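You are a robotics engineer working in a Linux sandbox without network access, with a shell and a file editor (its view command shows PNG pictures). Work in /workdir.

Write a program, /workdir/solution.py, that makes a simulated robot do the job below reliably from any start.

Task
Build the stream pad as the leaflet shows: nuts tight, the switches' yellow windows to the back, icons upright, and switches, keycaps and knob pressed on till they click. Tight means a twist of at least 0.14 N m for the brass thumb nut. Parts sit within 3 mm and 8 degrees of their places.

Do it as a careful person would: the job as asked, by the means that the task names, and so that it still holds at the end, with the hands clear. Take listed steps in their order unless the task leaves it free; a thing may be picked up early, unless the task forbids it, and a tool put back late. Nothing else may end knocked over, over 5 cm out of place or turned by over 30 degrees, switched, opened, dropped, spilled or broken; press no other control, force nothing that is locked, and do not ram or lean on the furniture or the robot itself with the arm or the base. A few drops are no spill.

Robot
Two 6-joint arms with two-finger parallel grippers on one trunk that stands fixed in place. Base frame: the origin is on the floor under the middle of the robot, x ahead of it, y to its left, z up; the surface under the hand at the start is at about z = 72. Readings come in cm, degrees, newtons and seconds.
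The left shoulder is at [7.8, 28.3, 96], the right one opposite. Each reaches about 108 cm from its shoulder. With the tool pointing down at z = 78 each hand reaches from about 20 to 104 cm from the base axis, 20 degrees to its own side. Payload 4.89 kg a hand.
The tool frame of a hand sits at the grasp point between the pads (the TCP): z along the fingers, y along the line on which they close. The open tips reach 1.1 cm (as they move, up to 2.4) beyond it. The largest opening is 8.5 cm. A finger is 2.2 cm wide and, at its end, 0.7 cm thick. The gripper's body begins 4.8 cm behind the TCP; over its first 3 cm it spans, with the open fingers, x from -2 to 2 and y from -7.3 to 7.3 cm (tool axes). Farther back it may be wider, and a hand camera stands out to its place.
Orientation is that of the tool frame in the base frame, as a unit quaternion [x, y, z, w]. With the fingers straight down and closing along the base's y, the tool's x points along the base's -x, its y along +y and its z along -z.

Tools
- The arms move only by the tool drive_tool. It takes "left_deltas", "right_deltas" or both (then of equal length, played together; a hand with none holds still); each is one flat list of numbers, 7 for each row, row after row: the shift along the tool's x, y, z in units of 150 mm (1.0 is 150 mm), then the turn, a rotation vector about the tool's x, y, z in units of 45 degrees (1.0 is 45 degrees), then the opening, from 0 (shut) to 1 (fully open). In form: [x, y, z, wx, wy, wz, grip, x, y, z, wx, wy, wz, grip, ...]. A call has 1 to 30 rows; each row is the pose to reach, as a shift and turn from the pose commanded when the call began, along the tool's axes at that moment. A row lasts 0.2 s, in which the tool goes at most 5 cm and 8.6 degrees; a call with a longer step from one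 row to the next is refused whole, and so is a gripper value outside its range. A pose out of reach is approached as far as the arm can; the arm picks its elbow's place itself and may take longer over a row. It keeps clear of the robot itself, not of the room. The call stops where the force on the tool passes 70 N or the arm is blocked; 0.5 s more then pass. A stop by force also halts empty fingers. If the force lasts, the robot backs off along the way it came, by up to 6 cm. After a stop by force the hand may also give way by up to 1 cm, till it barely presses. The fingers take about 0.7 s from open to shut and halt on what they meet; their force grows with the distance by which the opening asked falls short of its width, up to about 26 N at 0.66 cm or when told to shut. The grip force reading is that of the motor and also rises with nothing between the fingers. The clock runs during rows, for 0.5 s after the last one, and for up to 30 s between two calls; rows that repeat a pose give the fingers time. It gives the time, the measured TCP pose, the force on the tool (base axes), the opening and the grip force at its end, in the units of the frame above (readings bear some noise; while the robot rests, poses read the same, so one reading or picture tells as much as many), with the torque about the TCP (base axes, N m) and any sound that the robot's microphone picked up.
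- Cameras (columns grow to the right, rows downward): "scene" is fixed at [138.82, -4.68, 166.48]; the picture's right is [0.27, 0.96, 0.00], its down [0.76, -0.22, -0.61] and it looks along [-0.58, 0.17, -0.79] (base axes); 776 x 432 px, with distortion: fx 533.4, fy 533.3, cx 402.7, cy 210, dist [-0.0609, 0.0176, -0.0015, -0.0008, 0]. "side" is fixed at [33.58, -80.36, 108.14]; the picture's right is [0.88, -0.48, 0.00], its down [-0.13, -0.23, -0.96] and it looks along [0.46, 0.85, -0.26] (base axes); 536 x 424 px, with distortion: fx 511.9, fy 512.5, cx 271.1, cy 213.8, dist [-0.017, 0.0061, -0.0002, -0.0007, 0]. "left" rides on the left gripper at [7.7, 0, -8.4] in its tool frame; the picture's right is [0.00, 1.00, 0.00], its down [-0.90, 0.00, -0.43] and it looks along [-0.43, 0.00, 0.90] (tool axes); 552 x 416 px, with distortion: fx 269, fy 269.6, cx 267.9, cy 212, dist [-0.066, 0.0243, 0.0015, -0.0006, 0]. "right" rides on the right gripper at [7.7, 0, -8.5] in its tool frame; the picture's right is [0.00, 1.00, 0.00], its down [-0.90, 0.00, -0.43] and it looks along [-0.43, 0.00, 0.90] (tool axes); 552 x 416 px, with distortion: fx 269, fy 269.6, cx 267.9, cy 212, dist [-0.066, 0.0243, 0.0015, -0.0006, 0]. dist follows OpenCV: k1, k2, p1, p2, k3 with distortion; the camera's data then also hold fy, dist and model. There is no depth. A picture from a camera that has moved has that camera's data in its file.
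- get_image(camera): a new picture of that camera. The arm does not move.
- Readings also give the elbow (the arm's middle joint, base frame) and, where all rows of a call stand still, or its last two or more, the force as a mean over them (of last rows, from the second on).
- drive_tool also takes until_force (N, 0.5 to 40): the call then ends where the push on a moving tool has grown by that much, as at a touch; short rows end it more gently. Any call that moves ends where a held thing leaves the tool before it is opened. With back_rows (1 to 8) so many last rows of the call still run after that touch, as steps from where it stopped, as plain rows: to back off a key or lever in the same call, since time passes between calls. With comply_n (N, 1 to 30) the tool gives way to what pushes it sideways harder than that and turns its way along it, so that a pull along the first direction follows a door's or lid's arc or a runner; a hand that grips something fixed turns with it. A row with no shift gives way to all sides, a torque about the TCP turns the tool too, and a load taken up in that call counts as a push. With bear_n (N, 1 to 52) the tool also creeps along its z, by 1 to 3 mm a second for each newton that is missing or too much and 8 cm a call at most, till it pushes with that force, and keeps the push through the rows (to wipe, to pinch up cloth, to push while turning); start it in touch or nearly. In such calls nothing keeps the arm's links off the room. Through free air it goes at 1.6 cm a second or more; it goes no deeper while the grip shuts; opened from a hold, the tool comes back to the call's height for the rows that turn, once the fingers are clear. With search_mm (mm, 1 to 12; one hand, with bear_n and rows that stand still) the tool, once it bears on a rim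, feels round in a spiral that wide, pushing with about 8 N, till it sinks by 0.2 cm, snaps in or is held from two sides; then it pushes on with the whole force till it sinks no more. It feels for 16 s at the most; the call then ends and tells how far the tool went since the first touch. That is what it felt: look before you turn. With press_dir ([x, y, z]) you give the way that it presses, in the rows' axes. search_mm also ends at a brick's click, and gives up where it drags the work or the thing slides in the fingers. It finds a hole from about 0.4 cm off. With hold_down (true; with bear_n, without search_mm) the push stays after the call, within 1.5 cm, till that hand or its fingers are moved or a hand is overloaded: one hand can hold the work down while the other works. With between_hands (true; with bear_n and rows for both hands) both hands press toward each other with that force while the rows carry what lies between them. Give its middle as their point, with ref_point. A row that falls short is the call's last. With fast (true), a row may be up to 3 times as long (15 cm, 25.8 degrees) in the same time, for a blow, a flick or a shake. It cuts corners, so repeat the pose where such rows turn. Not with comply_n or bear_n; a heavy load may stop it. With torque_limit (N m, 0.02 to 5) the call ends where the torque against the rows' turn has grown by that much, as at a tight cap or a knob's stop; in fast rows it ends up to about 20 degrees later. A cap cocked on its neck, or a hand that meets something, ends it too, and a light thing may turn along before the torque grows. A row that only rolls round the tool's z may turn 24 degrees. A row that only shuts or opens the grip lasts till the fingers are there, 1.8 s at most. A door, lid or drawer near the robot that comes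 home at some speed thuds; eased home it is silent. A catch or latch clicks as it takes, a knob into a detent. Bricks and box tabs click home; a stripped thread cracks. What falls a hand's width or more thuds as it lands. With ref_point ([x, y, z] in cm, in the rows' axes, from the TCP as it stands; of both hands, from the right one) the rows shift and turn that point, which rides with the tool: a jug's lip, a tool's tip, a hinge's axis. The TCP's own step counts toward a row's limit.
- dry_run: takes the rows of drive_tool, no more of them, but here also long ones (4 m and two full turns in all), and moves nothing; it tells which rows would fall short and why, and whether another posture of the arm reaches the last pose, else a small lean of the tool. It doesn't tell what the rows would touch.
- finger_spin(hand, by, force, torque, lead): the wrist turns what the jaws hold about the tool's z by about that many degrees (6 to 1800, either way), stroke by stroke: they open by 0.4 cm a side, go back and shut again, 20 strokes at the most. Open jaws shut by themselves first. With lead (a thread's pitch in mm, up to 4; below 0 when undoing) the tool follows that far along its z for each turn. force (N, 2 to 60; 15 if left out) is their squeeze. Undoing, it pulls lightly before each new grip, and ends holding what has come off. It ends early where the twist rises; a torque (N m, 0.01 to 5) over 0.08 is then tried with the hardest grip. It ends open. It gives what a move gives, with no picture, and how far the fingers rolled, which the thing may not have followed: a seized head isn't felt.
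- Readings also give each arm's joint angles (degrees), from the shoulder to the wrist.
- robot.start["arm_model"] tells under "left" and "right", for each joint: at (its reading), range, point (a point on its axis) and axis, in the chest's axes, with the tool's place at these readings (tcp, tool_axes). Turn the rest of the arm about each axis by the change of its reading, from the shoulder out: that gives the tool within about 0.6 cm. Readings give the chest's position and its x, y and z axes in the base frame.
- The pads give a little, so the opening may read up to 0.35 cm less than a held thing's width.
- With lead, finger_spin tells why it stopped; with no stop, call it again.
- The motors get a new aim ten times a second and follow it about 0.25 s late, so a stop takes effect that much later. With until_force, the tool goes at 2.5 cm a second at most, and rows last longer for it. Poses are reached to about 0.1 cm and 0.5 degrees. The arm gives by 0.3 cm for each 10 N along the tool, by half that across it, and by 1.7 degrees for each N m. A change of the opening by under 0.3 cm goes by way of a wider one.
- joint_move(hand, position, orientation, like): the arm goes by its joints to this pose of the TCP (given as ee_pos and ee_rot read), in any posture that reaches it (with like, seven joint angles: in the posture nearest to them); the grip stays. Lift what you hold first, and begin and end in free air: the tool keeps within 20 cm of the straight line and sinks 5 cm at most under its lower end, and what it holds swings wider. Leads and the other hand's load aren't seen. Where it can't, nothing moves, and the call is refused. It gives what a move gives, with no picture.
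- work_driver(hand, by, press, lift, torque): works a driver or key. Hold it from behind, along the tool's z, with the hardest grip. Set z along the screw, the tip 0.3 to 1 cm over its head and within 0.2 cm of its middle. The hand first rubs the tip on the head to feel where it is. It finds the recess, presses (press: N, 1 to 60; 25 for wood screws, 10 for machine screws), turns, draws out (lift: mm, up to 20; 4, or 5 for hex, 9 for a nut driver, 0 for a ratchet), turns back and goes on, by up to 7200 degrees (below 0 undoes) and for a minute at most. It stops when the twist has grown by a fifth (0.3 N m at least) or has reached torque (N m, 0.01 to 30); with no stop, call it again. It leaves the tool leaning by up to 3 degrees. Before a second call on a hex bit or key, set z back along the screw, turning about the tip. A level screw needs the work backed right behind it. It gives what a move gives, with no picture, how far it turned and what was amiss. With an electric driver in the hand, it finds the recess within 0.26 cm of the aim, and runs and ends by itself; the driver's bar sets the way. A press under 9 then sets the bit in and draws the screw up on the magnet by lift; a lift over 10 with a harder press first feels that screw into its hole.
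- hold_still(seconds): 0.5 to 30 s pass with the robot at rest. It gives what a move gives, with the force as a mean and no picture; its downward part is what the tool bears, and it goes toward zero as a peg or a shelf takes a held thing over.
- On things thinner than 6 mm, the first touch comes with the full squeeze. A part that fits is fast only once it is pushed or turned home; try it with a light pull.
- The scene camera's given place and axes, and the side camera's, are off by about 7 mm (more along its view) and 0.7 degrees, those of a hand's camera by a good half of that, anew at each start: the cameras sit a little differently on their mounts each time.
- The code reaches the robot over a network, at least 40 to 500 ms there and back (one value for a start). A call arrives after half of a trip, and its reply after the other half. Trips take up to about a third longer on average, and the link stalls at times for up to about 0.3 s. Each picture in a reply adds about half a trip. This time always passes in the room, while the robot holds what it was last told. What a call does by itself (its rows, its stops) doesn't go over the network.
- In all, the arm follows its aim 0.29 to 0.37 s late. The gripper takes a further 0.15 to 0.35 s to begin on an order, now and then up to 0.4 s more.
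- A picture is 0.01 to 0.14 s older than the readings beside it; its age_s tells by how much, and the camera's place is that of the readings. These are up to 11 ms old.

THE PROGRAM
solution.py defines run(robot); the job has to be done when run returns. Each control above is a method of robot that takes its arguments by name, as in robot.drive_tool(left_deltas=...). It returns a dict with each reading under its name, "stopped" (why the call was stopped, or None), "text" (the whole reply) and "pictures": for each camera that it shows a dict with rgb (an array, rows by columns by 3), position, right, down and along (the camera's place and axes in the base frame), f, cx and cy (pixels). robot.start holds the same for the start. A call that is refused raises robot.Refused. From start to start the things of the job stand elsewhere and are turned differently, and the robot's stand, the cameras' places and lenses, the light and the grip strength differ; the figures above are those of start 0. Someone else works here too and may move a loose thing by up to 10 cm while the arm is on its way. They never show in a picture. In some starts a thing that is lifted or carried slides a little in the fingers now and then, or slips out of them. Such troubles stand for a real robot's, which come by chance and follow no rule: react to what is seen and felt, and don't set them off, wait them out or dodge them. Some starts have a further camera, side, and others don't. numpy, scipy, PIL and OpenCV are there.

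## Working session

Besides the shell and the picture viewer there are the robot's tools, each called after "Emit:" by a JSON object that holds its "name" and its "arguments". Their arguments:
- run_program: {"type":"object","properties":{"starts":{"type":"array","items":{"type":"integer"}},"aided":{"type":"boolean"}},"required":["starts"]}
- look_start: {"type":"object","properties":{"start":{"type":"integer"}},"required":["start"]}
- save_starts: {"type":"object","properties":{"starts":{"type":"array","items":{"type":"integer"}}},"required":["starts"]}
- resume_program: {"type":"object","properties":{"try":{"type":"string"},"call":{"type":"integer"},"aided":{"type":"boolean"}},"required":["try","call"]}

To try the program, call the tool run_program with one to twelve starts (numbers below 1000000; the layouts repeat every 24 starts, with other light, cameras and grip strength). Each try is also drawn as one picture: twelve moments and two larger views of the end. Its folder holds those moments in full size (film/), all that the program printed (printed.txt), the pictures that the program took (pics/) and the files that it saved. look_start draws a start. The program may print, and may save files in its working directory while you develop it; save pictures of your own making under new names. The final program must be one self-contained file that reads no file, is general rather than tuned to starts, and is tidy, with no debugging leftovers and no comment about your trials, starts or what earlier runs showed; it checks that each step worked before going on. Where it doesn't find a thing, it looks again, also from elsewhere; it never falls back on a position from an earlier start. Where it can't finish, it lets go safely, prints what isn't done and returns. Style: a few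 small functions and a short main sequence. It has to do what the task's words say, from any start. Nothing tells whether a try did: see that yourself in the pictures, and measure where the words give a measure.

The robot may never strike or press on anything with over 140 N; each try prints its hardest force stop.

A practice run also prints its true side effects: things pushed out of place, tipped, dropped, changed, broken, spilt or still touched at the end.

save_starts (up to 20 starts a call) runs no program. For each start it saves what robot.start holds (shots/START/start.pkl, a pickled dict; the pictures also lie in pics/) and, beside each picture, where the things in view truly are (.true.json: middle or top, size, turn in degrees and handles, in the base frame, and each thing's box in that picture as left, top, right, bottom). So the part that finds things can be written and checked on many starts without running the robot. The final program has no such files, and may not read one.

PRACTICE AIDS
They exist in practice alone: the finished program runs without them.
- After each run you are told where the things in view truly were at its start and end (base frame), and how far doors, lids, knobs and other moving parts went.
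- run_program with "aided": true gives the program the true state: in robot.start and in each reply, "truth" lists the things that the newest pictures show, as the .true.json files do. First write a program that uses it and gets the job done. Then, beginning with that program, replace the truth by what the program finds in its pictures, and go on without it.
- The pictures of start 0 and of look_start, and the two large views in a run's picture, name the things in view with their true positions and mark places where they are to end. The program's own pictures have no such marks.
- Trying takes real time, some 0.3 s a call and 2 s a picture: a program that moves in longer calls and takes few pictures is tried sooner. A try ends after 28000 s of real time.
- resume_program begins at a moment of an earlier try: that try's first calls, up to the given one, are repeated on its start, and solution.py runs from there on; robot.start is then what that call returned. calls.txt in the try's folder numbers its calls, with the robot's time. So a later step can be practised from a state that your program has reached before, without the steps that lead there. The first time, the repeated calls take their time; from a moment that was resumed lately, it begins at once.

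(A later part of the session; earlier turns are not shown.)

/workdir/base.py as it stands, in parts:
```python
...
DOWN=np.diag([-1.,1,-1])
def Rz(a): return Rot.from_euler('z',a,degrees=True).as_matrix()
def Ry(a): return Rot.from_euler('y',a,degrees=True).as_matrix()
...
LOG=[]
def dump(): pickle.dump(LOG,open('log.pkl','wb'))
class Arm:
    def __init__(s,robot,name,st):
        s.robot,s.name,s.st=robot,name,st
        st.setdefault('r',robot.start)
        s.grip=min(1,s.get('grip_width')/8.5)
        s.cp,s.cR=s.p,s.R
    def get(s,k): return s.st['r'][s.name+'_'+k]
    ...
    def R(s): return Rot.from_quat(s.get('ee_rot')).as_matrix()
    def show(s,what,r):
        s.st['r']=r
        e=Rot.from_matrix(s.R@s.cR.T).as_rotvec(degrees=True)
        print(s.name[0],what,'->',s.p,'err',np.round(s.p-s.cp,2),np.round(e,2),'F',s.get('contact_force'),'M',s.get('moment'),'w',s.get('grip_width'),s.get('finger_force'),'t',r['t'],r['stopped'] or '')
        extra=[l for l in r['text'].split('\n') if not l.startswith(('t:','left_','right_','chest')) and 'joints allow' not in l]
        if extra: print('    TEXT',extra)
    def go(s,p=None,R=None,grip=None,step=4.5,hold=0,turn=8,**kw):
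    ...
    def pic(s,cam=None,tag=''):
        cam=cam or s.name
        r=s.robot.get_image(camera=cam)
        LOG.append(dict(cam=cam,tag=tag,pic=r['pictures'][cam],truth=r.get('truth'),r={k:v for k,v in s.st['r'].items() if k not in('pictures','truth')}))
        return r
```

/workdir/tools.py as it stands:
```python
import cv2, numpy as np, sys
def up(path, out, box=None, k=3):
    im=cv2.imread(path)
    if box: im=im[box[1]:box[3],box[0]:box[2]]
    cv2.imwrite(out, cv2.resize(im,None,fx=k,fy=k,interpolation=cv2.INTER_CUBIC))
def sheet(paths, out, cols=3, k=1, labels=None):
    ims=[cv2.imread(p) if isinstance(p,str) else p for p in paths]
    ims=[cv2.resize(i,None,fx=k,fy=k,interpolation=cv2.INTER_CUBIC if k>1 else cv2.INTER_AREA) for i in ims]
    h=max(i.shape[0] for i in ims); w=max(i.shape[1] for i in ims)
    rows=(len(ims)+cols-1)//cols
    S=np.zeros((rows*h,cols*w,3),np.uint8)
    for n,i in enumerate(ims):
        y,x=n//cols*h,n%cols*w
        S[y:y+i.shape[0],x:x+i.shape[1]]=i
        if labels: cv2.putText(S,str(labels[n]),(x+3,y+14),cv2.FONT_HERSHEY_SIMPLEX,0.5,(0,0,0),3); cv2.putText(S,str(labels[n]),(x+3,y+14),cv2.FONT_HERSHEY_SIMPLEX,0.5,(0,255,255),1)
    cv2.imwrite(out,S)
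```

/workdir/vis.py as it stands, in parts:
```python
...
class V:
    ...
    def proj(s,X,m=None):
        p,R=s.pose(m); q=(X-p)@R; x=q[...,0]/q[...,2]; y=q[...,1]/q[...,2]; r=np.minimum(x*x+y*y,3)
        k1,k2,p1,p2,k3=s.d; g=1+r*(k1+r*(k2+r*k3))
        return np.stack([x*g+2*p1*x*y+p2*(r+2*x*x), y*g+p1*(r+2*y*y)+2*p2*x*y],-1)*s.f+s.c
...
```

```bash
cd /workdir; d=$(ls -d runs/* | tail -1); echo $d; cut -c1-200 $d/printed.txt | head -24; grep -n -E "wall|TEXT" $d/printed.txt | cut -c1-200
```

```text
runs/005_start0
r go [ 70.  -16.   76.2]  -> [ 70.11 -15.94  76.06] err [ 0.11  0.06 -0.14] [0. 0. 0.] F [-0.5, 0.2, 0.6] M [-0.03, 0.02, 0.01] w 8.5 0.1 t 2.5 
r go [ 70.  -16.   73.5] {'until_force': 3} -> [ 70.02 -16.    73.98] err [0.02 0.   0.48] [0. 0. 0.] F [-0.6, -0.4, 1.1] M [0.0, 0.01, 0.0] w 8.5 0.5 t 6.2 stopped in row 14 (right hand): the force o
    TEXT ["stopped in row 14 (right hand): the force on the tool changed by as much as was asked; the commanded pose now lies on the row's line, as far along as the tool got"]
r still -> [ 70.02 -15.99  73.98] err [0.   0.01 0.  ] [0. 0. 0.] F [-0.3, -0.8, 0.5] M [-0.02, 0.0, -0.02] w 8.5 0.5 t 7.3 
r go [ 70.  -16.   76.2]  -> [ 69.97 -16.    76.17] err [-0.03  0.   -0.03] [ 0.    0.   -0.11] F [0.6, 0.3, 0.8] M [0.02, 0.02, 0.01] w 5.51 0.1 t 8.9 
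r go [ 70.  -16.   73.5] {'until_force': 3} -> [ 70.04 -15.91  74.87] err [0.04 0.09 1.37] [0. 0. 0.] F [-0.7, 0.8, 0.6] M [0.01, 0.02, 0.02] w 5.51 0.0 t 11.6 stopped in row 9 (right hand): the force
    TEXT ["stopped in row 9 (right hand): the force on the tool changed by as much as was asked; the commanded pose now lies on the row's line, as far along as the tool got"]
r still -> [ 70.04 -15.91  74.87] err [0. 0. 0.] [ 0.    0.   -0.11] F [-1.3, -0.1, 0.2] M [0.01, 0.0, -0.02] w 5.51 0.1 t 12.7 
r go [ 70.  -16.   76.2]  -> [ 70.   -15.98  76.24] err [0.   0.02 0.04] [ 0.    0.   -0.11] F [-1.0, -0.8, -0.2] M [-0.01, -0.01, 0.02] w 3.03 0.1 t 14.3 
r go [ 70.  -16.   73.5] {'until_force': 3} -> [ 70.   -16.09  75.25] err [ 0.   -0.09  1.75] [0. 0. 0.] F [0.5, -0.4, 0.0] M [-0.02, -0.01, 0.05] w 3.03 0.0 t 16.8 stopped in row 8 (right hand): the 
    TEXT ["stopped in row 8 (right hand): the force on the tool changed by as much as was asked; the commanded pose now lies on the row's line, as far along as the tool got"]
r still -> [ 69.92 -16.04  75.24] err [-0.08  0.05 -0.01] [ 0.    0.   -0.11] F [-0.4, -0.3, -1.2] M [0.03, -0.02, 0.01] w 3.03 0.1 t 17.9 
r go [ 70.  -16.   76.2]  -> [ 69.91 -15.97  76.2 ] err [-0.09  0.03  0.  ] [ 0.    0.   -0.11] F [-0.6, -0.3, 0.1] M [0.02, -0.03, 0.01] w 1.73 0.0 t 19.5 
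r go [ 70.  -16.   73.5] {'until_force': 3} -> [ 69.93 -15.95  75.34] err [-0.07  0.05  1.84] [ 0.    0.   -0.11] F [-0.6, 0.3, 0.4] M [0.0, 0.01, 0.04] w 1.73 0.0 t 21.7 stopped in row 7 (right hand)
    TEXT ["stopped in row 7 (right hand): the force on the tool changed by as much as was asked; the commanded pose now lies on the row's line, as far along as the tool got"]
r still -> [ 69.94 -15.96  75.34] err [ 0.01 -0.01  0.  ] [0. 0. 0.] F [0.7, 0.9, -0.7] M [0.0, -0.02, -0.02] w 1.73 0.1 t 22.9 
r go [ 70.  -16.   76.2]  -> [ 70.01 -15.99  76.14] err [ 0.01  0.01 -0.06] [ 0.    0.   -0.11] F [-0.6, -0.1, -0.3] M [-0.01, -0.02, -0.01] w 0.0 19.2 t 24.4 
r go [ 70.  -16.   73.5] {'until_force': 3} -> [ 70.06 -15.98  75.29] err [0.06 0.02 1.79] [ 0.    0.   -0.11] F [0.3, 0.0, -0.1] M [0.01, 0.04, -0.01] w 0.0 15.9 t 26.6 stopped in row 6 (right hand):
    TEXT ["stopped in row 6 (right hand): the force on the tool changed by as much as was asked; the commanded pose now lies on the row's line, as far along as the tool got"]
r still -> [ 70.06 -15.98  75.29] err [0. 0. 0.] [0. 0. 0.] F [-0.2, -0.1, 0.5] M [0.01, 0.01, 0.0] w 0.0 16.1 t 27.8 
r go [ 70. -16.  85.]  -> [ 70.13 -16.12  84.94] err [ 0.13 -0.12 -0.06] [ 0.23  0.11 -0.  ] F [-0.1, 0.2, -0.3] M [0.01, 0.01, 0.02] w 8.55 0.0 t 29.8 
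r go [ 80.5 -24.8  84. ]  -> [ 80.45 -24.84  84.01] err [-0.05 -0.04  0.01] [0.23 0.23 0.  ] F [-0.2, 0.4, -0.9] M [-0.03, 0.03, 0.0] w 8.55 0.1 t 31.6 
r go [ 83.16 -26.73  77.79]  -> [ 83.18 -26.78  77.88] err [ 0.02 -0.05  0.09] [-0.02 -0.25  0.21] F [0.2, 0.7, 0.3] M [0.0, 0.03, -0.01] w 8.55 0.1 t 33.5 
r go [ 81.77 -25.72  76.63]  -> [ 81.81 -25.74  76.7 ] err [ 0.04 -0.02  0.07] [ 0.15 -0.02  0.27] F [-0.8, 0.3, 0.5] M [0.04, -0.01, 0.0] w 8.55 0.1 t 36.1 
3:    TEXT ["stopped in row 14 (right hand): the force on the tool changed by as much as was asked; the commanded pose now lies on the row's line, as far along as the tool got"]
7:    TEXT ["stopped in row 9 (right hand): the force on the tool changed by as much as was asked; the commanded pose now lies on the row's line, as far along as the tool got"]
11:    TEXT ["stopped in row 8 (right hand): the force on the tool changed by as much as was asked; the commanded pose now lies on the row's line, as far along as the tool got"]
15:    TEXT ["stopped in row 7 (right hand): the force on the tool changed by as much as was asked; the commanded pose now lies on the row's line, as far along as the tool got"]
19:    TEXT ["stopped in row 6 (right hand): the force on the tool changed by as much as was asked; the commanded pose now lies on the row's line, as far along as the tool got"]
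33:    TEXT ["right hand out of reach, approached as far as the arm can: row 12 (row 12: the arm can't take that pose from this posture; short by 0.7 cm and 3.0 degrees)"]
47:    TEXT ['right hand out of reach, approached as far as the arm can: row 7 (row 7: the arm would meet the other arm; short by 0.1 cm and 5.0 degrees)']
54:    TEXT ["right hand out of reach, approached as far as the arm can: row 12 (row 12: the arm can't take that pose from this posture; short by 0.6 cm and 3.0 degrees)"]
65:    TEXT ['left hand out of reach, approached as far as the arm can: row 6 (row 6: joint 3 at its end (1 is at the shoulder); short by 3.2 cm and 4.0 degrees)']
72:wall 186.55822658538818
```

```bash
cd /workdir; cat > t1.py <<'E'
from vis import *
from tools import sheet
L=pickle.load(open('runs/005_start0/log.pkl','rb'))
out=[];lab=[]
for i,l in enumerate(L):
    v=V(l['pic']); tag=l['tag']
    if tag.startswith('fingers'): continue
    v.m=np.r_[0.074,0.368,0.652,np.radians([-0.17,-0.128,0.208])] if l['cam']=='left' else np.r_[0.254,0.083,0.225,np.radians([0.031,0.126,0.121])]
    if ' inhand' in tag or 'under' in tag or 'grasp' in tag:
        c=np.array(l['r']['right_ee_pos'])+Rot.from_quat(l['r']['right_ee_rot']).as_matrix()@[0,0,2.2]
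    else: c={'hot swap switch':[80.5,-24.8,73.7],'green icon keycap':[79.2,-17.9,73.4],'nut':[89.1,18.5,73.6],'knob':[93.4,-21.2,73.6]}[tag]
    u=v.proj(np.array(c,float))
    out.append(cv2.getRectSubPix(v.rgb[:,:,::-1].copy(),(90,90),tuple(map(float,u)))); lab.append('%d %s'%(i,tag[-10:]))
sheet(out,'tmp/a.png',7,3,lab)
E
python3 t1.py
```

```text
(no output)
```

View /workdir/tmp/a.png

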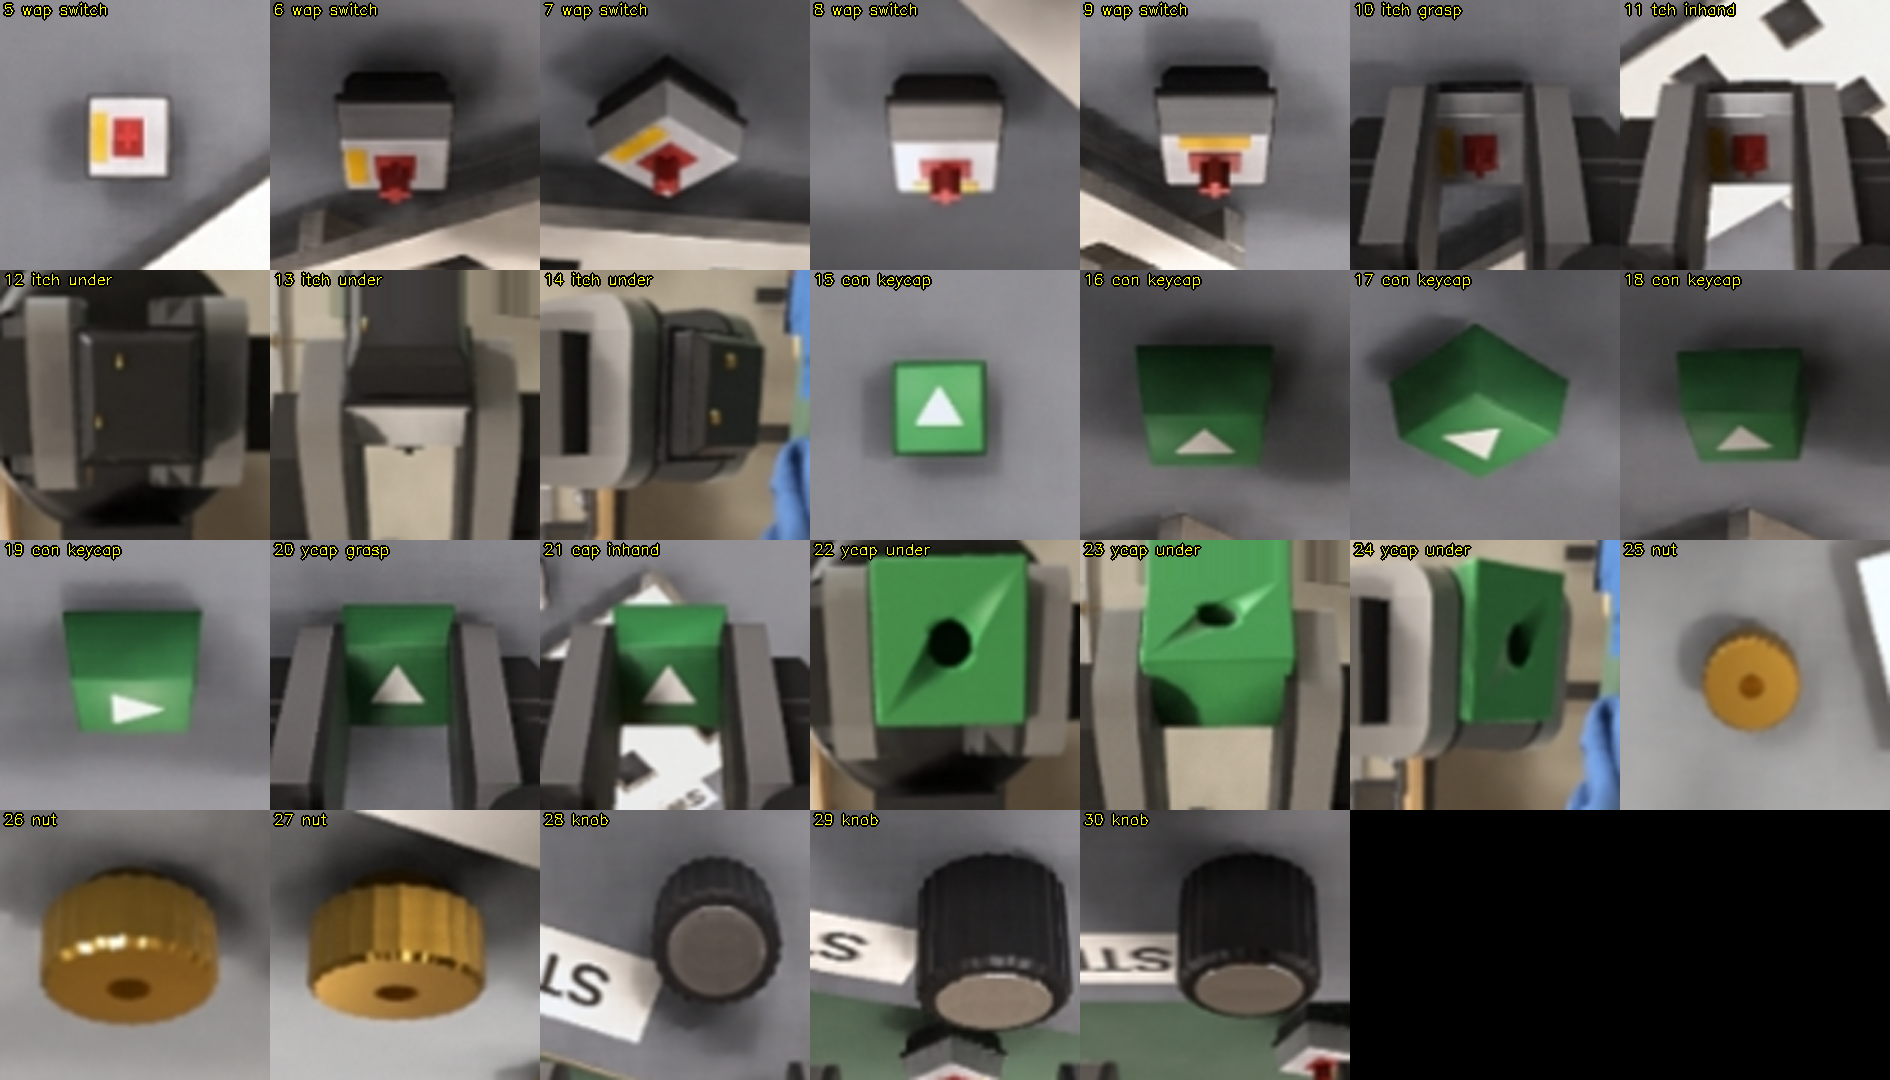

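```bash
cd /workdir; cat >> base.py <<'E'
def things(A,cam='scene'):
    r=A.pic(cam); LOG.pop()
    return r['truth']['things'] if isinstance(r['truth'],dict) else r['truth']
def find(A,name,near,cam='scene'):
    ts=[t for t in things(A,cam) if t['name']==name]
    t=min(ts,key=lambda t:np.linalg.norm(np.array(t['centre'][:2])-near[:2]))
    print('   TRUTH',t['name'],t['centre'],t['yaw'],t['tilt'],t['foot_top_z'])
    return t
def look(A,c,yaw,tilt,d,off=(0,0),tag='',dirn=(-0.43,0,0.9)):
    Rm=Rz(yaw)@Ry(-tilt)@DOWN
    cam=c-d*(Rm@np.array(dirn))+[*off,0]
    A.go(cam-Rm@np.array([7.7,0,-8.4]),Rm); A.pic(tag=tag)
def fine(A,p,n=2):
    A.go(p)
    for i in range(n):
        e=np.array(p)-A.p
        if np.abs(e[:2]).max()<.05: break
        A.go(A.cp+e*[1,1,0])
E
cat base.py > solution.py; cat >> solution.py <<'E'
def run(robot):
    st={}; t0=time.time()
    L=Arm(robot,'left',st); R=Arm(robot,'right',st)
    C=np.array([76.2,1.5,74.5])
    R.go([62,-22,88],Rz(45)@Ry(-30)@DOWN)
    for name,x,zb in (('pad circuit board',71.7,74.5),('plate foam',80.7,74.66),('switch plate',89.7,75.0)):
        L.go([x,29.5,82],Rz(90)@DOWN,grip=.82)
        c=np.array(find(L,name,[x,29.5])['centre'])
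        L.go([*c[:2],77.5]); fine(L,[*c[:2],75.7]); L.go(grip=0); pg=L.p; L.pic(tag=name+' grasp')
        L.go([*c[:2],81]); L.go([*C[:2],81]); 
        off=c[:2]-pg[:2]
        fine(L,[*(C[:2]-off),79]); L.pic(tag=name+' over'); find(L,name,C)
        L.go(L.cp-[0,0,3.5],until_force=6,step=.25); L.pic(tag=name+' down'); R.pic(tag=name+' down'); find(L,name,C)
        L.go(grip=.8); L.go([*C[:2],82]); find(L,name,C)
    L.pic(tag='stack')
    print('wall',time.time()-t0); t0=time.time()
    c=np.array(find(L,'brass thumb nut',[89.1,18.5])['centre'])
    L.go([*c[:2],82],Rz(-60)@DOWN,grip=.5); c=np.array(find(L,'brass thumb nut',[89.1,18.5])['centre'])
    L.go([*c[:2],77.5]); fine(L,[*c[:2],75.8]); L.go(grip=0); L.pic(tag='nut grasp')
    S=C+[0,7,0]
    L.go([*c[:2],82]); L.go([*S[:2],82],DOWN); fine(L,[*S[:2],80]); L.pic(tag='nut over'); R.pic(tag='nut over'); find(L,'brass thumb nut',S)
    L.go(L.cp-[0,0,2.5],until_force=3,step=.2); find(L,'brass thumb nut',S); R.pic(tag='nut down')
    dump()
E
```

```text
(no output)
```

Emit:
{"name": "run_program", "arguments": {"starts": [0], "aided": true}}

```text
start 0: the program ran to its end; ended at 90 s after 83 calls; force stops 0; side effects: sp nut is still touched; picture: runs/006_start0/film.png
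truly, at the start (base frame, cm): pad circuit board middle [71.7, 29.5, 74.8], turned -90.0 degrees; plate foam middle [80.7, 29.5, 74.1], turned -90.0 degrees; switch plate middle [89.7, 29.5, 74.0], turned -90.0 degrees; brass thumb nut middle [96.5, 13.2, 73.6], turned 162.0 degrees; brass thumb nut middle [89.1, 18.5, 73.6], turned 162.0 degrees; hot swap switch middle [88.7, -38.3, 72.8], turned 12.0 degrees; hot swap switch middle [94.2, -30.5, 73.7], turned -167.0 degrees; hot swap switch middle [80.5, -24.8, 73.7], turned 144.0 degrees; hot swap switch middle [93.0, -10.4, 73.7], turned 143.0 degrees; hot swap switch middle [63.6, -28.3, 72.8], turned 163.0 degrees; hot swap switch middle [94.4, 2.8, 73.7], turned 178.0 degrees; hot swap switch middle [98.9, -19.0, 72.8], turned -23.0 degrees; red icon keycap middle [71.1, -34.2, 73.4], turned 67.0 degrees; orange icon keycap middle [102.2, 10.9, 72.5], turned 179.0 degrees; yellow icon keycap middle [66.8, 6.3, 73.4], turned 79.0 degrees; green icon keycap middle [79.2, -17.9, 73.4], turned 143.0 degrees
truly, at the end (base frame, cm): pad circuit board middle [76.2, 1.4, 75.4], turned -90.0 degrees; plate foam middle [76.2, 1.4, 74.8], turned -90.0 degrees; switch plate middle [76.2, 1.4, 75.1], turned -90.0 degrees; brass thumb nut middle [96.5, 13.2, 73.6], turned 162.0 degrees; brass thumb nut middle [76.2, 8.5, 76.3], turned -138.0 degrees; hot swap switch middle [88.7, -38.3, 72.8], turned 12.0 degrees; hot swap switch middle [94.2, -30.5, 73.7], turned -167.0 degrees; hot swap switch middle [80.5, -24.8, 73.7], turned 144.0 degrees; hot swap switch middle [93.0, -10.4, 73.7], turned 143.0 degrees; hot swap switch middle [63.6, -28.3, 72.8], turned 163.0 degrees; hot swap switch middle [94.4, 2.8,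 73.7], turned 178.0 degrees; hot swap switch middle [98.9, -19.0, 72.8], turned -23.0 degrees; red icon keycap middle [71.1, -34.2, 73.4], turned 67.0 degrees; orange icon keycap middle [102.2, 10.9, 72.5], turned 179.0 degrees; yellow icon keycap middle [66.8, 6.3, 73.4], turned 79.0 degrees; green icon keycap middle [79.2, -17.9, 73.4], turned 143.0 degrees
 plate [76.2, 1.4, 75.1] -90.0 0 [75.0, 75.2]
l go [76.15  1.44 76.85]  -> [76.14  1.43 76.86] err [-0.01 -0.01  0.01] [0. 0. 0.] F [0.4, 0.2, -0.2] M [-0.04, 0.04, -0.03] w 6.82 0.0 t 69.1 
l go [76.2  1.5 82. ]  -> [76.14  1.42 82.08] err [-0.06 -0.08  0.08] [0. 0. 0.] F [0.0, -0.3, -0.8] M [-0.01, -0.01, -0.01] w 6.82 0.1 t 70.3 
   TRUTH switch plate [76.2, 1.4, 75.1] -90.0 0 [75.0, 75.2]
wall 133.44032835960388
   TRUTH brass thumb nut [89.1, 18.5, 73.6] 162.0 0 [72.9, 74.3]
l go [89.1 18.5 82. ]  -> [89.12 18.56 82.06] err [0.02 0.06 0.06] [ 0.06  0.1  -0.  ] F [0.7, 0.9, -0.1] M [-0.01, -0.01, 0.02] w 4.25 0.0 t 75.5 
   TRUTH brass thumb nut [89.1, 18.5, 73.6] 162.0 0 [72.9, 74.3]
l go [89.1 18.5 77.5]  -> [89.14 18.61 77.48] err [ 0.04  0.11 -0.02] [0.06 0.1  0.1 ] F [0.3, -0.3, 0.1] M [0.0, 0.0, -0.01] w 4.25 0.0 t 76.8 
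l go [89.1 18.5 75.8]  -> [89.2  18.5  75.86] err [0.1  0.   0.06] [0.06 0.1  0.1 ] F [-0.5, 0.2, 0.1] M [0.0, -0.02, 0.01] w 4.25 0.0 t 77.9 
l go [89.  18.5 75.8]  -> [89.05 18.54 75.86] err [0.05 0.04 0.06] [0.06 0.1  0.1 ] F [0.0, -0.3, 0.8] M [0.0, 0.01, 0.01] w 4.25 0.2 t 78.9 
l go [89.  18.5 75.8]  -> [89.04 18.54 75.85] err [0.04 0.04 0.05] [0.06 0.1  0.1 ] F [0.7, -0.7, 0.2] M [-0.01, -0.01, -0.01] w 2.22 25.8 t 80.4 
l go [89.1 18.5 82. ]  -> [89.19 18.52 82.14] err [0.09 0.02 0.14] [0.06 0.1  0.1 ] F [-0.2, 0.0, 0.0] M [0.0, -0.02, 0.01] w 2.22 26.3 t 81.8 
l go [76.2  8.5 82. ]  -> [76.21  8.59 82.06] err [0.01 0.09 0.06] [0.11 0.11 0.  ] F [0.7, -0.5, -0.4] M [0.02, 0.0, 0.01] w 2.22 25.9 t 84.3 
l go [76.2  8.5 80. ]  -> [76.28  8.55 79.97] err [ 0.08  0.05 -0.03] [0.11 0.   0.  ] F [-0.9, 0.5, -1.7] M [-0.01, -0.03, 0.01] w 2.22 25.7 t 85.3 
l go [76.12  8.45 80.  ]  -> [76.16  8.48 79.96] err [ 0.04  0.03 -0.04] [ 0.11 -0.11  0.  ] F [0.4, -0.6, -0.2] M [0.04, -0.02, 0.0] w 2.22 25.8 t 86.3 
   TRUTH brass thumb nut [76.3, 8.5, 77.7] -138.0 0 [77.0, 78.4]
l go [76.12  8.45 77.5 ] {'until_force': 3} -> [76.09  8.45 78.59] err [-0.03  0.    1.09] [ 0.11 -0.11  0.  ] F [1.0, 0.1, 0.2] M [0.01, 0.07, 0.0] w 2.22 25.5 t 89.4 stopped in row 9 (left hand): the force on the tool changed by as much as was asked; the commanded pose now lies on the row's line, as far along as the tool got
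    TEXT ["stopped in row 9 (left hand): the force on the tool changed by as much as was asked; the commanded pose now lies on the row's line, as far along as the tool got"]
   TRUTH brass thumb nut [76.2, 8.5, 76.3] -138.0 0 [75.6, 77.0]
```

```bash
cd /workdir; d=$(ls -d runs/* | tail -1); echo $d; grep -E "TRUTH|until|TEXT|wall| w [25]\.[0-9]* 2" $d/printed.txt | cut -c1-175 | head -40; tail -1 $d/calls.txt
```

```text
runs/006_start0
   TRUTH pad circuit board [71.7, 29.5, 74.8] -90.0 0 [73.9, 75.7]
l go [71.74 29.55 75.7 ]  -> [71.69 29.53 75.69] err [-0.05 -0.02 -0.01] [-0.08  0.08 -0.32] F [0.1, -0.2, 0.6] M [0.03, 0.0, 0.02] w 5.41 26.0 t 10.7 
l go [71.7 29.5 81. ]  -> [71.68 29.45 81.05] err [-0.02 -0.05  0.05] [-0.08  0.08 -0.32] F [0.6, 0.2, -0.3] M [-0.02, 0.04, -0.02] w 5.41 26.1 t 12.1 
l go [76.2  1.5 81. ]  -> [76.16  1.56 81.13] err [-0.04  0.06  0.13] [ 0.    0.16 -0.32] F [-0.2, 0.5, 0.1] M [0.0, -0.01, -0.01] w 5.41 26.0 t 14.2 
l go [76.19  1.53 79.  ]  -> [76.23  1.64 79.16] err [0.04 0.11 0.16] [-0.08  0.08 -0.32] F [-0.2, 0.9, 0.2] M [-0.02, 0.0, -0.01] w 5.41 25.6 t 15.2 
l go [76.15  1.42 79.  ]  -> [76.17  1.55 79.05] err [0.02 0.13 0.05] [-0.08  0.08 -0.32] F [-0.4, 0.1, 0.2] M [0.01, -0.02, 0.03] w 5.41 25.8 t 16.2 
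   TRUTH pad circuit board [76.2, 1.5, 78.2] -90.0 0 [77.3, 79.1]
l go [76.15  1.42 75.5 ] {'until_force': 6} -> [76.17  1.43 76.53] err [0.02 0.01 1.03] [-0.08  0.08 -0.32] F [-0.2, 0.3, 0.3] M [0.04, -0.04, -0.01] w 5.41 25.5 t 19.8 stoppe
    TEXT ["stopped in row 13 (left hand): the force on the tool changed by as much as was asked; the commanded pose now lies on the row's line, as far along as the tool got"]
   TRUTH pad circuit board [76.2, 1.4, 75.7] -90.0 0 [74.7, 76.6]
   TRUTH pad circuit board [76.2, 1.4, 75.4] -90.0 0 [74.5, 76.3]
   TRUTH plate foam [80.7, 29.5, 74.1] -90.0 0 [73.9, 74.2]
l go [80.98 29.46 75.7 ]  -> [80.71 29.47 75.76] err [-0.27  0.01  0.06] [ 0.08 -0.24  0.4 ] F [0.8, 0.1, 0.6] M [0.0, 0.03, 0.0] w 5.41 25.4 t 33.3 
l go [80.7 29.5 81. ]  -> [80.4  29.43 81.08] err [-0.3  -0.07  0.08] [ 0.08 -0.08  0.4 ] F [0.6, 0.4, -0.2] M [0.0, 0.04, 0.01] w 5.41 25.6 t 34.7 
l go [76.2  1.5 81. ]  -> [76.19  1.59 81.03] err [-0.01  0.09  0.03] [ 0.16 -0.16  0.4 ] F [-0.4, -0.2, -1.0] M [0.0, 0.0, 0.01] w 5.41 25.9 t 36.9 
l go [76.21  1.47 79.  ]  -> [76.2   1.56 79.11] err [-0.01  0.09  0.11] [ 0.08 -0.24  0.4 ] F [0.6, -0.4, -0.1] M [0.0, 0.04, 0.0] w 5.41 25.4 t 37.9 
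l go [76.22  1.38 79.  ]  -> [76.17  1.49 79.13] err [-0.05  0.11  0.13] [ 0.08 -0.24  0.4 ] F [0.1, -0.5, -0.5] M [-0.02, -0.03, -0.01] w 5.41 25.8 t 38.8 
   TRUTH plate foam [76.2, 1.5, 77.4] -90.0 0 [77.2, 77.6]
l go [76.22  1.38 75.5 ] {'until_force': 6} -> [76.2   1.4  76.63] err [-0.02  0.02  1.13] [ 0.08 -0.08  0.4 ] F [-0.4, 0.7, 0.4] M [0.03, 0.0, 0.0] w 5.41 25.9 t 42.3 stopped
    TEXT ["stopped in row 12 (left hand): the force on the tool changed by as much as was asked; the commanded pose now lies on the row's line, as far along as the tool got"]
   TRUTH plate foam [76.2, 1.4, 74.9] -90.0 0 [74.7, 75.1]
   TRUTH plate foam [76.2, 1.4, 74.8] -90.0 0 [74.7, 75.0]
   TRUTH switch plate [89.7, 29.5, 74.0] -90.0 0 [73.9, 74.1]
l go [89.7  29.48 75.7 ]  -> [89.73 29.48 75.78] err [0.03 0.   0.08] [-0.16  0.   -0.08] F [0.2, 0.6, -0.1] M [0.02, -0.01, -0.01] w 5.39 25.5 t 55.5 
l go [89.7 29.5 81. ]  -> [89.63 29.51 80.98] err [-0.07  0.01 -0.02] [-0.16  0.   -0.08] F [-0.1, -0.2, -0.3] M [0.01, 0.0, 0.01] w 5.39 26.0 t 56.8 
l go [76.2  1.5 81. ]  -> [76.31  1.56 81.07] err [0.11 0.06 0.07] [-0.16  0.   -0.08] F [0.7, 0.8, -0.6] M [0.01, 0.01, -0.01] w 5.39 26.1 t 59.9 
l go [76.23  1.48 79.  ]  -> [76.27  1.59 79.05] err [0.04 0.11 0.05] [-0.16  0.   -0.08] F [0.2, -1.6, 0.0] M [0.02, 0.0, -0.05] w 5.39 25.9 t 61.8 
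l go [76.19  1.37 79.  ]  -> [76.24  1.39 79.05] err [0.05 0.02 0.05] [-0.16  0.   -0.08] F [-0.1, 0.8, 0.3] M [0.03, 0.01, -0.02] w 5.39 25.7 t 62.7 
l go [76.18  1.46 79.  ]  -> [76.16  1.5  79.05] err [-0.02  0.04  0.05] [-0.16  0.   -0.08] F [0.8, 0.1, -0.4] M [0.01, -0.01, 0.02] w 5.39 25.0 t 63.7 
   TRUTH switch plate [76.2, 1.5, 77.2] -90.0 0 [77.2, 77.3]
l go [76.18  1.46 75.5 ] {'until_force': 6} -> [76.15  1.44 76.85] err [-0.03 -0.02  1.35] [-0.16  0.   -0.08] F [0.2, 0.6, 0.3] M [0.0, 0.06, -0.02] w 5.39 25.3 t 67.1 stoppe
    TEXT ["stopped in row 12 (left hand): the force on the tool changed by as much as was asked; the commanded pose now lies on the row's line, as far along as the tool got"]
   TRUTH switch plate [76.2, 1.4, 75.1] -90.0 0 [75.0, 75.2]
   TRUTH switch plate [76.2, 1.4, 75.1] -90.0 0 [75.0, 75.2]
wall 133.44032835960388
   TRUTH brass thumb nut [89.1, 18.5, 73.6] 162.0 0 [72.9, 74.3]
   TRUTH brass thumb nut [89.1, 18.5, 73.6] 162.0 0 [72.9, 74.3]
l go [89.  18.5 75.8]  -> [89.04 18.54 75.85] err [0.04 0.04 0.05] [0.06 0.1  0.1 ] F [0.7, -0.7, 0.2] M [-0.01, -0.01, -0.01] w 2.22 25.8 t 80.4 
l go [89.1 18.5 82. ]  -> [89.19 18.52 82.14] err [0.09 0.02 0.14] [0.06 0.1  0.1 ] F [-0.2, 0.0, 0.0] M [0.0, -0.02, 0.01] w 2.22 26.3 t 81.8 
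l go [76.2  8.5 82. ]  -> [76.21  8.59 82.06] err [0.01 0.09 0.06] [0.11 0.11 0.  ] F [0.7, -0.5, -0.4] M [0.02, 0.0, 0.01] w 2.22 25.9 t 84.3 
83 89.8 s get_image
```

```bash
cd /workdir; cat >> base.py <<'E'
_f=open('log.txt','w')
_print=print
def print(*a): _print(*a,file=_f,flush=True)
E
cat base.py > solution.py; cat >> solution.py <<'E'
def run(robot):
    st={}; t0=time.time()
    L=Arm(robot,'left',st) if 'left_ee_pos' in robot.start else None
    if L is None:
        st['r']=robot.hold_still(seconds=.5); L=Arm(robot,'left',st)
    R=Arm(robot,'right',st); L.grip=0
    S=np.array([76.2,8.5,74.5])
    for i in range(4):
        r=robot.finger_spin(hand='left',by=720,lead=0.8,torque=0.2); L.show('spin',r); find(L,'brass thumb nut',S,'right')
        print('wall',time.time()-t0)
    dump()
E
```

```text
(no output)
```

Emit:
{"name": "resume_program", "arguments": {"try": "runs/006_start0", "call": 83, "aided": true}}

```text
start 0: the program ran to its end; ended at 259 s after 8 calls; force stops 0; side effects: none; picture: runs/007_start0/film.png
truly, at the start (base frame, cm): pad circuit board middle [71.7, 29.5, 74.8], turned -90.0 degrees; plate foam middle [80.7, 29.5, 74.1], turned -90.0 degrees; switch plate middle [89.7, 29.5, 74.0], turned -90.0 degrees; brass thumb nut middle [96.5, 13.2, 73.6], turned 162.0 degrees; brass thumb nut middle [89.1, 18.5, 73.6], turned 162.0 degrees; hot swap switch middle [88.7, -38.3, 72.8], turned 12.0 degrees; hot swap switch middle [94.2, -30.5, 73.7], turned -167.0 degrees; hot swap switch middle [80.5, -24.8, 73.7], turned 144.0 degrees; hot swap switch middle [93.0, -10.4, 73.7], turned 143.0 degrees; hot swap switch middle [63.6, -28.3, 72.8], turned 163.0 degrees; hot swap switch middle [94.4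, 2.8, 73.7], turned 178.0 degrees; hot swap switch middle [98.9, -19.0, 72.8], turned -23.0 degrees; red icon keycap middle [71.1, -34.2, 73.4], turned 67.0 degrees; orange icon keycap middle [102.2, 10.9, 72.5], turned 179.0 degrees; yellow icon keycap middle [66.8, 6.3, 73.4], turned 79.0 degrees; green icon keycap middle [79.2, -17.9, 73.4], turned 143.0 degrees
truly, at the end (base frame, cm): pad circuit board middle [76.2, 1.5, 75.4], turned -90.0 degrees; plate foam middle [76.1, 1.5, 74.8], turned -90.0 degrees; switch plate middle [76.1, 1.5, 75.1], turned -90.0 degrees; brass thumb nut middle [96.5, 13.2, 73.6], turned 162.0 degrees; brass thumb nut middle [76.2, 8.5, 75.8], turned -166.0 degrees; hot swap switch middle [88.7, -38.3, 72.8], turned 12.0 degrees; hot swap switch middle [94.2, -30.5, 73.7], turned -167.0 degrees; hot swap switch middle [80.5, -24.8, 73.7], turned 144.0 degrees; hot swap switch middle [93.0, -10.4, 73.7], turned 143.0 degrees; hot swap switch middle [63.6, -28.3, 72.8], turned 163.0 degrees; hot swap switch middle [94.4, 2.8, 73.7], turned 178.0 degrees; hot swap switch middle [98.9, -19.0, 72.8], turned -23.0 degrees; red icon keycap middle [71.1, -34.2, 73.4], turned 67.0 degrees; orange icon keycap middle [102.2, 10.9, 72.5], turned 179.0 degrees; yellow icon keycap middle [66.8, 6.3, 73.4], turned 79.0 degrees; green icon keycap middle [79.2, -17.9, 73.4], turned 143.0 degrees
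```

```bash
cd /workdir; d=$(ls -d runs/* | tail -1); echo $d; cat $d/log.txt | cut -c1-420 | head -40; tail -1 $d/calls.txt
```

```text
runs/007_start0
l spin -> [76.26  8.47 78.48] err [ 0.16  0.02 -0.11] [ 0.57  0.23 -0.11] F [0.0, -0.3, 0.4] M [-0.02, -0.01, 0.01] w 3.27 0.0 t 141.2 
    TEXT ['fingers rolled: 720.0', 'strokes: 6']
   TRUTH brass thumb nut [76.2, 8.5, 76.2] -139.0 0 [75.5, 76.9]
wall 118.71137475967407
l spin -> [76.2   8.49 78.37] err [ 0.1   0.04 -0.22] [0.8  0.11 0.12] F [0.0, -0.5, -0.5] M [0.01, -0.05, 0.01] w 3.27 0.1 t 193.4 
    TEXT ['fingers rolled: 720.0', 'strokes: 6']
   TRUTH brass thumb nut [76.2, 8.5, 76.0] -140.0 0 [75.3, 76.7]
wall 288.7214117050171
l spin -> [76.22  8.48 78.27] err [ 0.12  0.03 -0.32] [ 1.15 -0.11  0.12] F [-0.4, -0.4, 1.0] M [0.01, 0.01, 0.02] w 3.35 0.0 t 244.7 
    TEXT ['fingers rolled: 720.0', 'strokes: 6']
   TRUTH brass thumb nut [76.2, 8.5, 75.8] -143.0 0 [75.1, 76.5]
wall 437.84650325775146
l spin -> [76.21  8.48 78.27] err [ 0.11  0.03 -0.32] [  1.17   0.13 -19.11] F [-0.3, 0.0, 0.1] M [-0.01, 0.0, -0.01] w 3.35 0.1 t 258.6 the twist at the wrist rose to the torque asked for
    TEXT ['fingers rolled: 16.0', 'strokes: 2', 'stopped: the twist at the wrist rose to the torque asked for']
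   TRUTH brass thumb nut [76.2, 8.5, 75.8] -166.0 0 [75.1, 76.5]
wall 463.37174701690674
91 258.7 s get_image
```

```bash
cd /workdir; cat base.py > solution.py; cat >> solution.py <<'E'
def run(robot):
    st={}; t0=time.time()
    st['r']=robot.hold_still(seconds=.5); L=Arm(robot,'left',st)
    R=Arm(robot,'right',st); L.grip=0
    S=np.array([76.2,8.5,74.5])
    def roll(a,g,dz=0,per=24,**kw):
        n=int(np.ceil(abs(a)/per)); rows=[]
        for i in range(1,n+1): rows+=[0,0,dz*i/n/15,0,0,a*i/n/45,g]
        r=robot.drive_tool(left_deltas=rows,**kw); L.grip=g
        L.cR=L.cR@Rz(a); L.cp=L.cp-[0,0,dz]; L.show('roll %d %s'%(a,kw),r)
        if r['stopped']: L.cp,L.cR=L.p,L.R
        print('wall',time.time()-t0)
        return r
    roll(144,0,.03,torque_limit=.08); find(L,'brass thumb nut',S,'right')
    for i in range(8):
        L.go(grip=3/8.5)
        try: roll(-300,3/8.5,per=60,fast=True)
        except robot.Refused as e:
            print(e); roll(-300,3/8.5)
        L.go(grip=1.9/8.5)
        r=roll(300,1.9/8.5,.067,torque_limit=.08); find(L,'brass thumb nut',S,'right')
        if r['stopped']: break
    r=robot.finger_spin(hand='left',by=240,lead=0.8,torque=0.2); L.show('spin',r); L.cp,L.cR=L.p,L.R; L.grip=.4; find(L,'brass thumb nut',S,'right')
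    L.go(L.cp+[0,0,6]); L.go([72,20,82],Rz(-70)@Ry(-35)@DOWN)
    print('wall',time.time()-t0)
    def pick(name,near,ztip,yaw_off=0):
        c=np.array(find(R,name,near)['centre']); R.go([*c[:2],83],DOWN,grip=.4)
        t=find(R,name,c,'right'); c=np.array(t['centre']); yaw=(t['yaw']+90+yaw_off+180)%360-180
        R.go([*c[:2],78],Rz(yaw)@DOWN); fine(R,[*c[:2],t['foot_top_z'][0]+ztip+2.44]); R.go(grip=0); R.pic(tag=name+' grasp'); pg=R.p
        R.go([*c[:2],81])
    def put(name,xy,yaw,z):
        R.go([*xy,81],Rz(yaw)@DOWN); fine(R,[*xy,z+1]); R.pic(tag='over'); L.pic(tag='over'); find(R,name,xy,'right')
        R.go(R.cp-[0,0,2],until_force=3,step=.2); find(R,name,xy,'right'); 
        for i in range(3):
            R.go(R.cp-[0,0,.25],step=.1,hold=2); find(R,name,xy,'right')
        L.pic(tag='pressed')
        R.go(R.cp+[0,0,.6]); R.go(grip=(R.get('grip_width')+.5)/8.5); R.go([*xy,82]); find(R,name,xy,'right'); R.pic(tag='after')
        print('wall',time.time()-t0)
    pick('hot swap switch',[80.5,-24.8],.7); put('hot swap switch',[75.0,5.1],0,74.66+.7+2.44)
    pick('green icon keycap',[79.2,-17.9],.45); put('green icon keycap',[75.0,5.1],0,75.9+.45+2.44)
    dump()
E
```

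```text
(no output)
```

Emit:
{"name": "resume_program", "arguments": {"try": "runs/006_start0", "call": 83, "aided": true}}

```text
start 0: the program ran to its end; ended at 251 s after 105 calls; force stops 0; side effects: none; picture: runs/008_start0/film.png
truly, at the start (base frame, cm): pad circuit board middle [71.7, 29.5, 74.8], turned -90.0 degrees; plate foam middle [80.7, 29.5, 74.1], turned -90.0 degrees; switch plate middle [89.7, 29.5, 74.0], turned -90.0 degrees; brass thumb nut middle [96.5, 13.2, 73.6], turned 162.0 degrees; brass thumb nut middle [89.1, 18.5, 73.6], turned 162.0 degrees; hot swap switch middle [88.7, -38.3, 72.8], turned 12.0 degrees; hot swap switch middle [94.2, -30.5, 73.7], turned -167.0 degrees; hot swap switch middle [80.5, -24.8, 73.7], turned 144.0 degrees; hot swap switch middle [93.0, -10.4, 73.7], turned 143.0 degrees; hot swap switch middle [63.6, -28.3, 72.8], turned 163.0 degrees; hot swap switch middle [94.4, 2.8, 73.7], turned 178.0 degrees; hot swap switch middle [98.9, -19.0, 72.8], turned -23.0 degrees; red icon keycap middle [71.1, -34.2, 73.4], turned 67.0 degrees; orange icon keycap middle [102.2, 10.9, 72.5], turned 179.0 degrees; yellow icon keycap middle [66.8, 6.3, 73.4], turned 79.0 degrees; green icon keycap middle [79.2, -17.9, 73.4], turned 143.0 degrees
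truly, at the end (base frame, cm): pad circuit board middle [76.1, 1.4, 75.4], turned -90.0 degrees; plate foam middle [76.1, 1.4, 74.8], turned -90.0 degrees; switch plate middle [76.1, 1.4, 75.1], turned -90.0 degrees; brass thumb nut middle [96.5, 13.2, 73.6], turned 162.0 degrees; brass thumb nut middle [76.1, 8.5, 75.8], turned -168.0 degrees; hot swap switch middle [88.7, -38.3, 72.8], turned 12.0 degrees; hot swap switch middle [94.2, -30.5, 73.7], turned -167.0 degrees; hot swap switch middle [80.6, -24.9, 73.7], turned 143.0 degrees; hot swap switch middle [93.0, -10.4, 73.7], turned 143.0 degrees; hot swap switch middle [63.6, -28.3, 72.8], turned 163.0 degrees; hot swap switch middle [94.4, 2.8, 73.7], turned 178.0 degrees; hot swap switch middle [98.9, -19.0, 72.8], turned -23.0 degrees; red icon keycap middle [71.1, -34.2, 73.4], turned 67.0 degrees; orange icon keycap middle [102.2, 10.9, 72.5], turned 179.0 degrees; yellow icon keycap middle [66.8, 6.3, 73.4], turned 79.0 degrees; green icon keycap middle [75.1, 5.0, 75.6], turned -90.0 degrees
```

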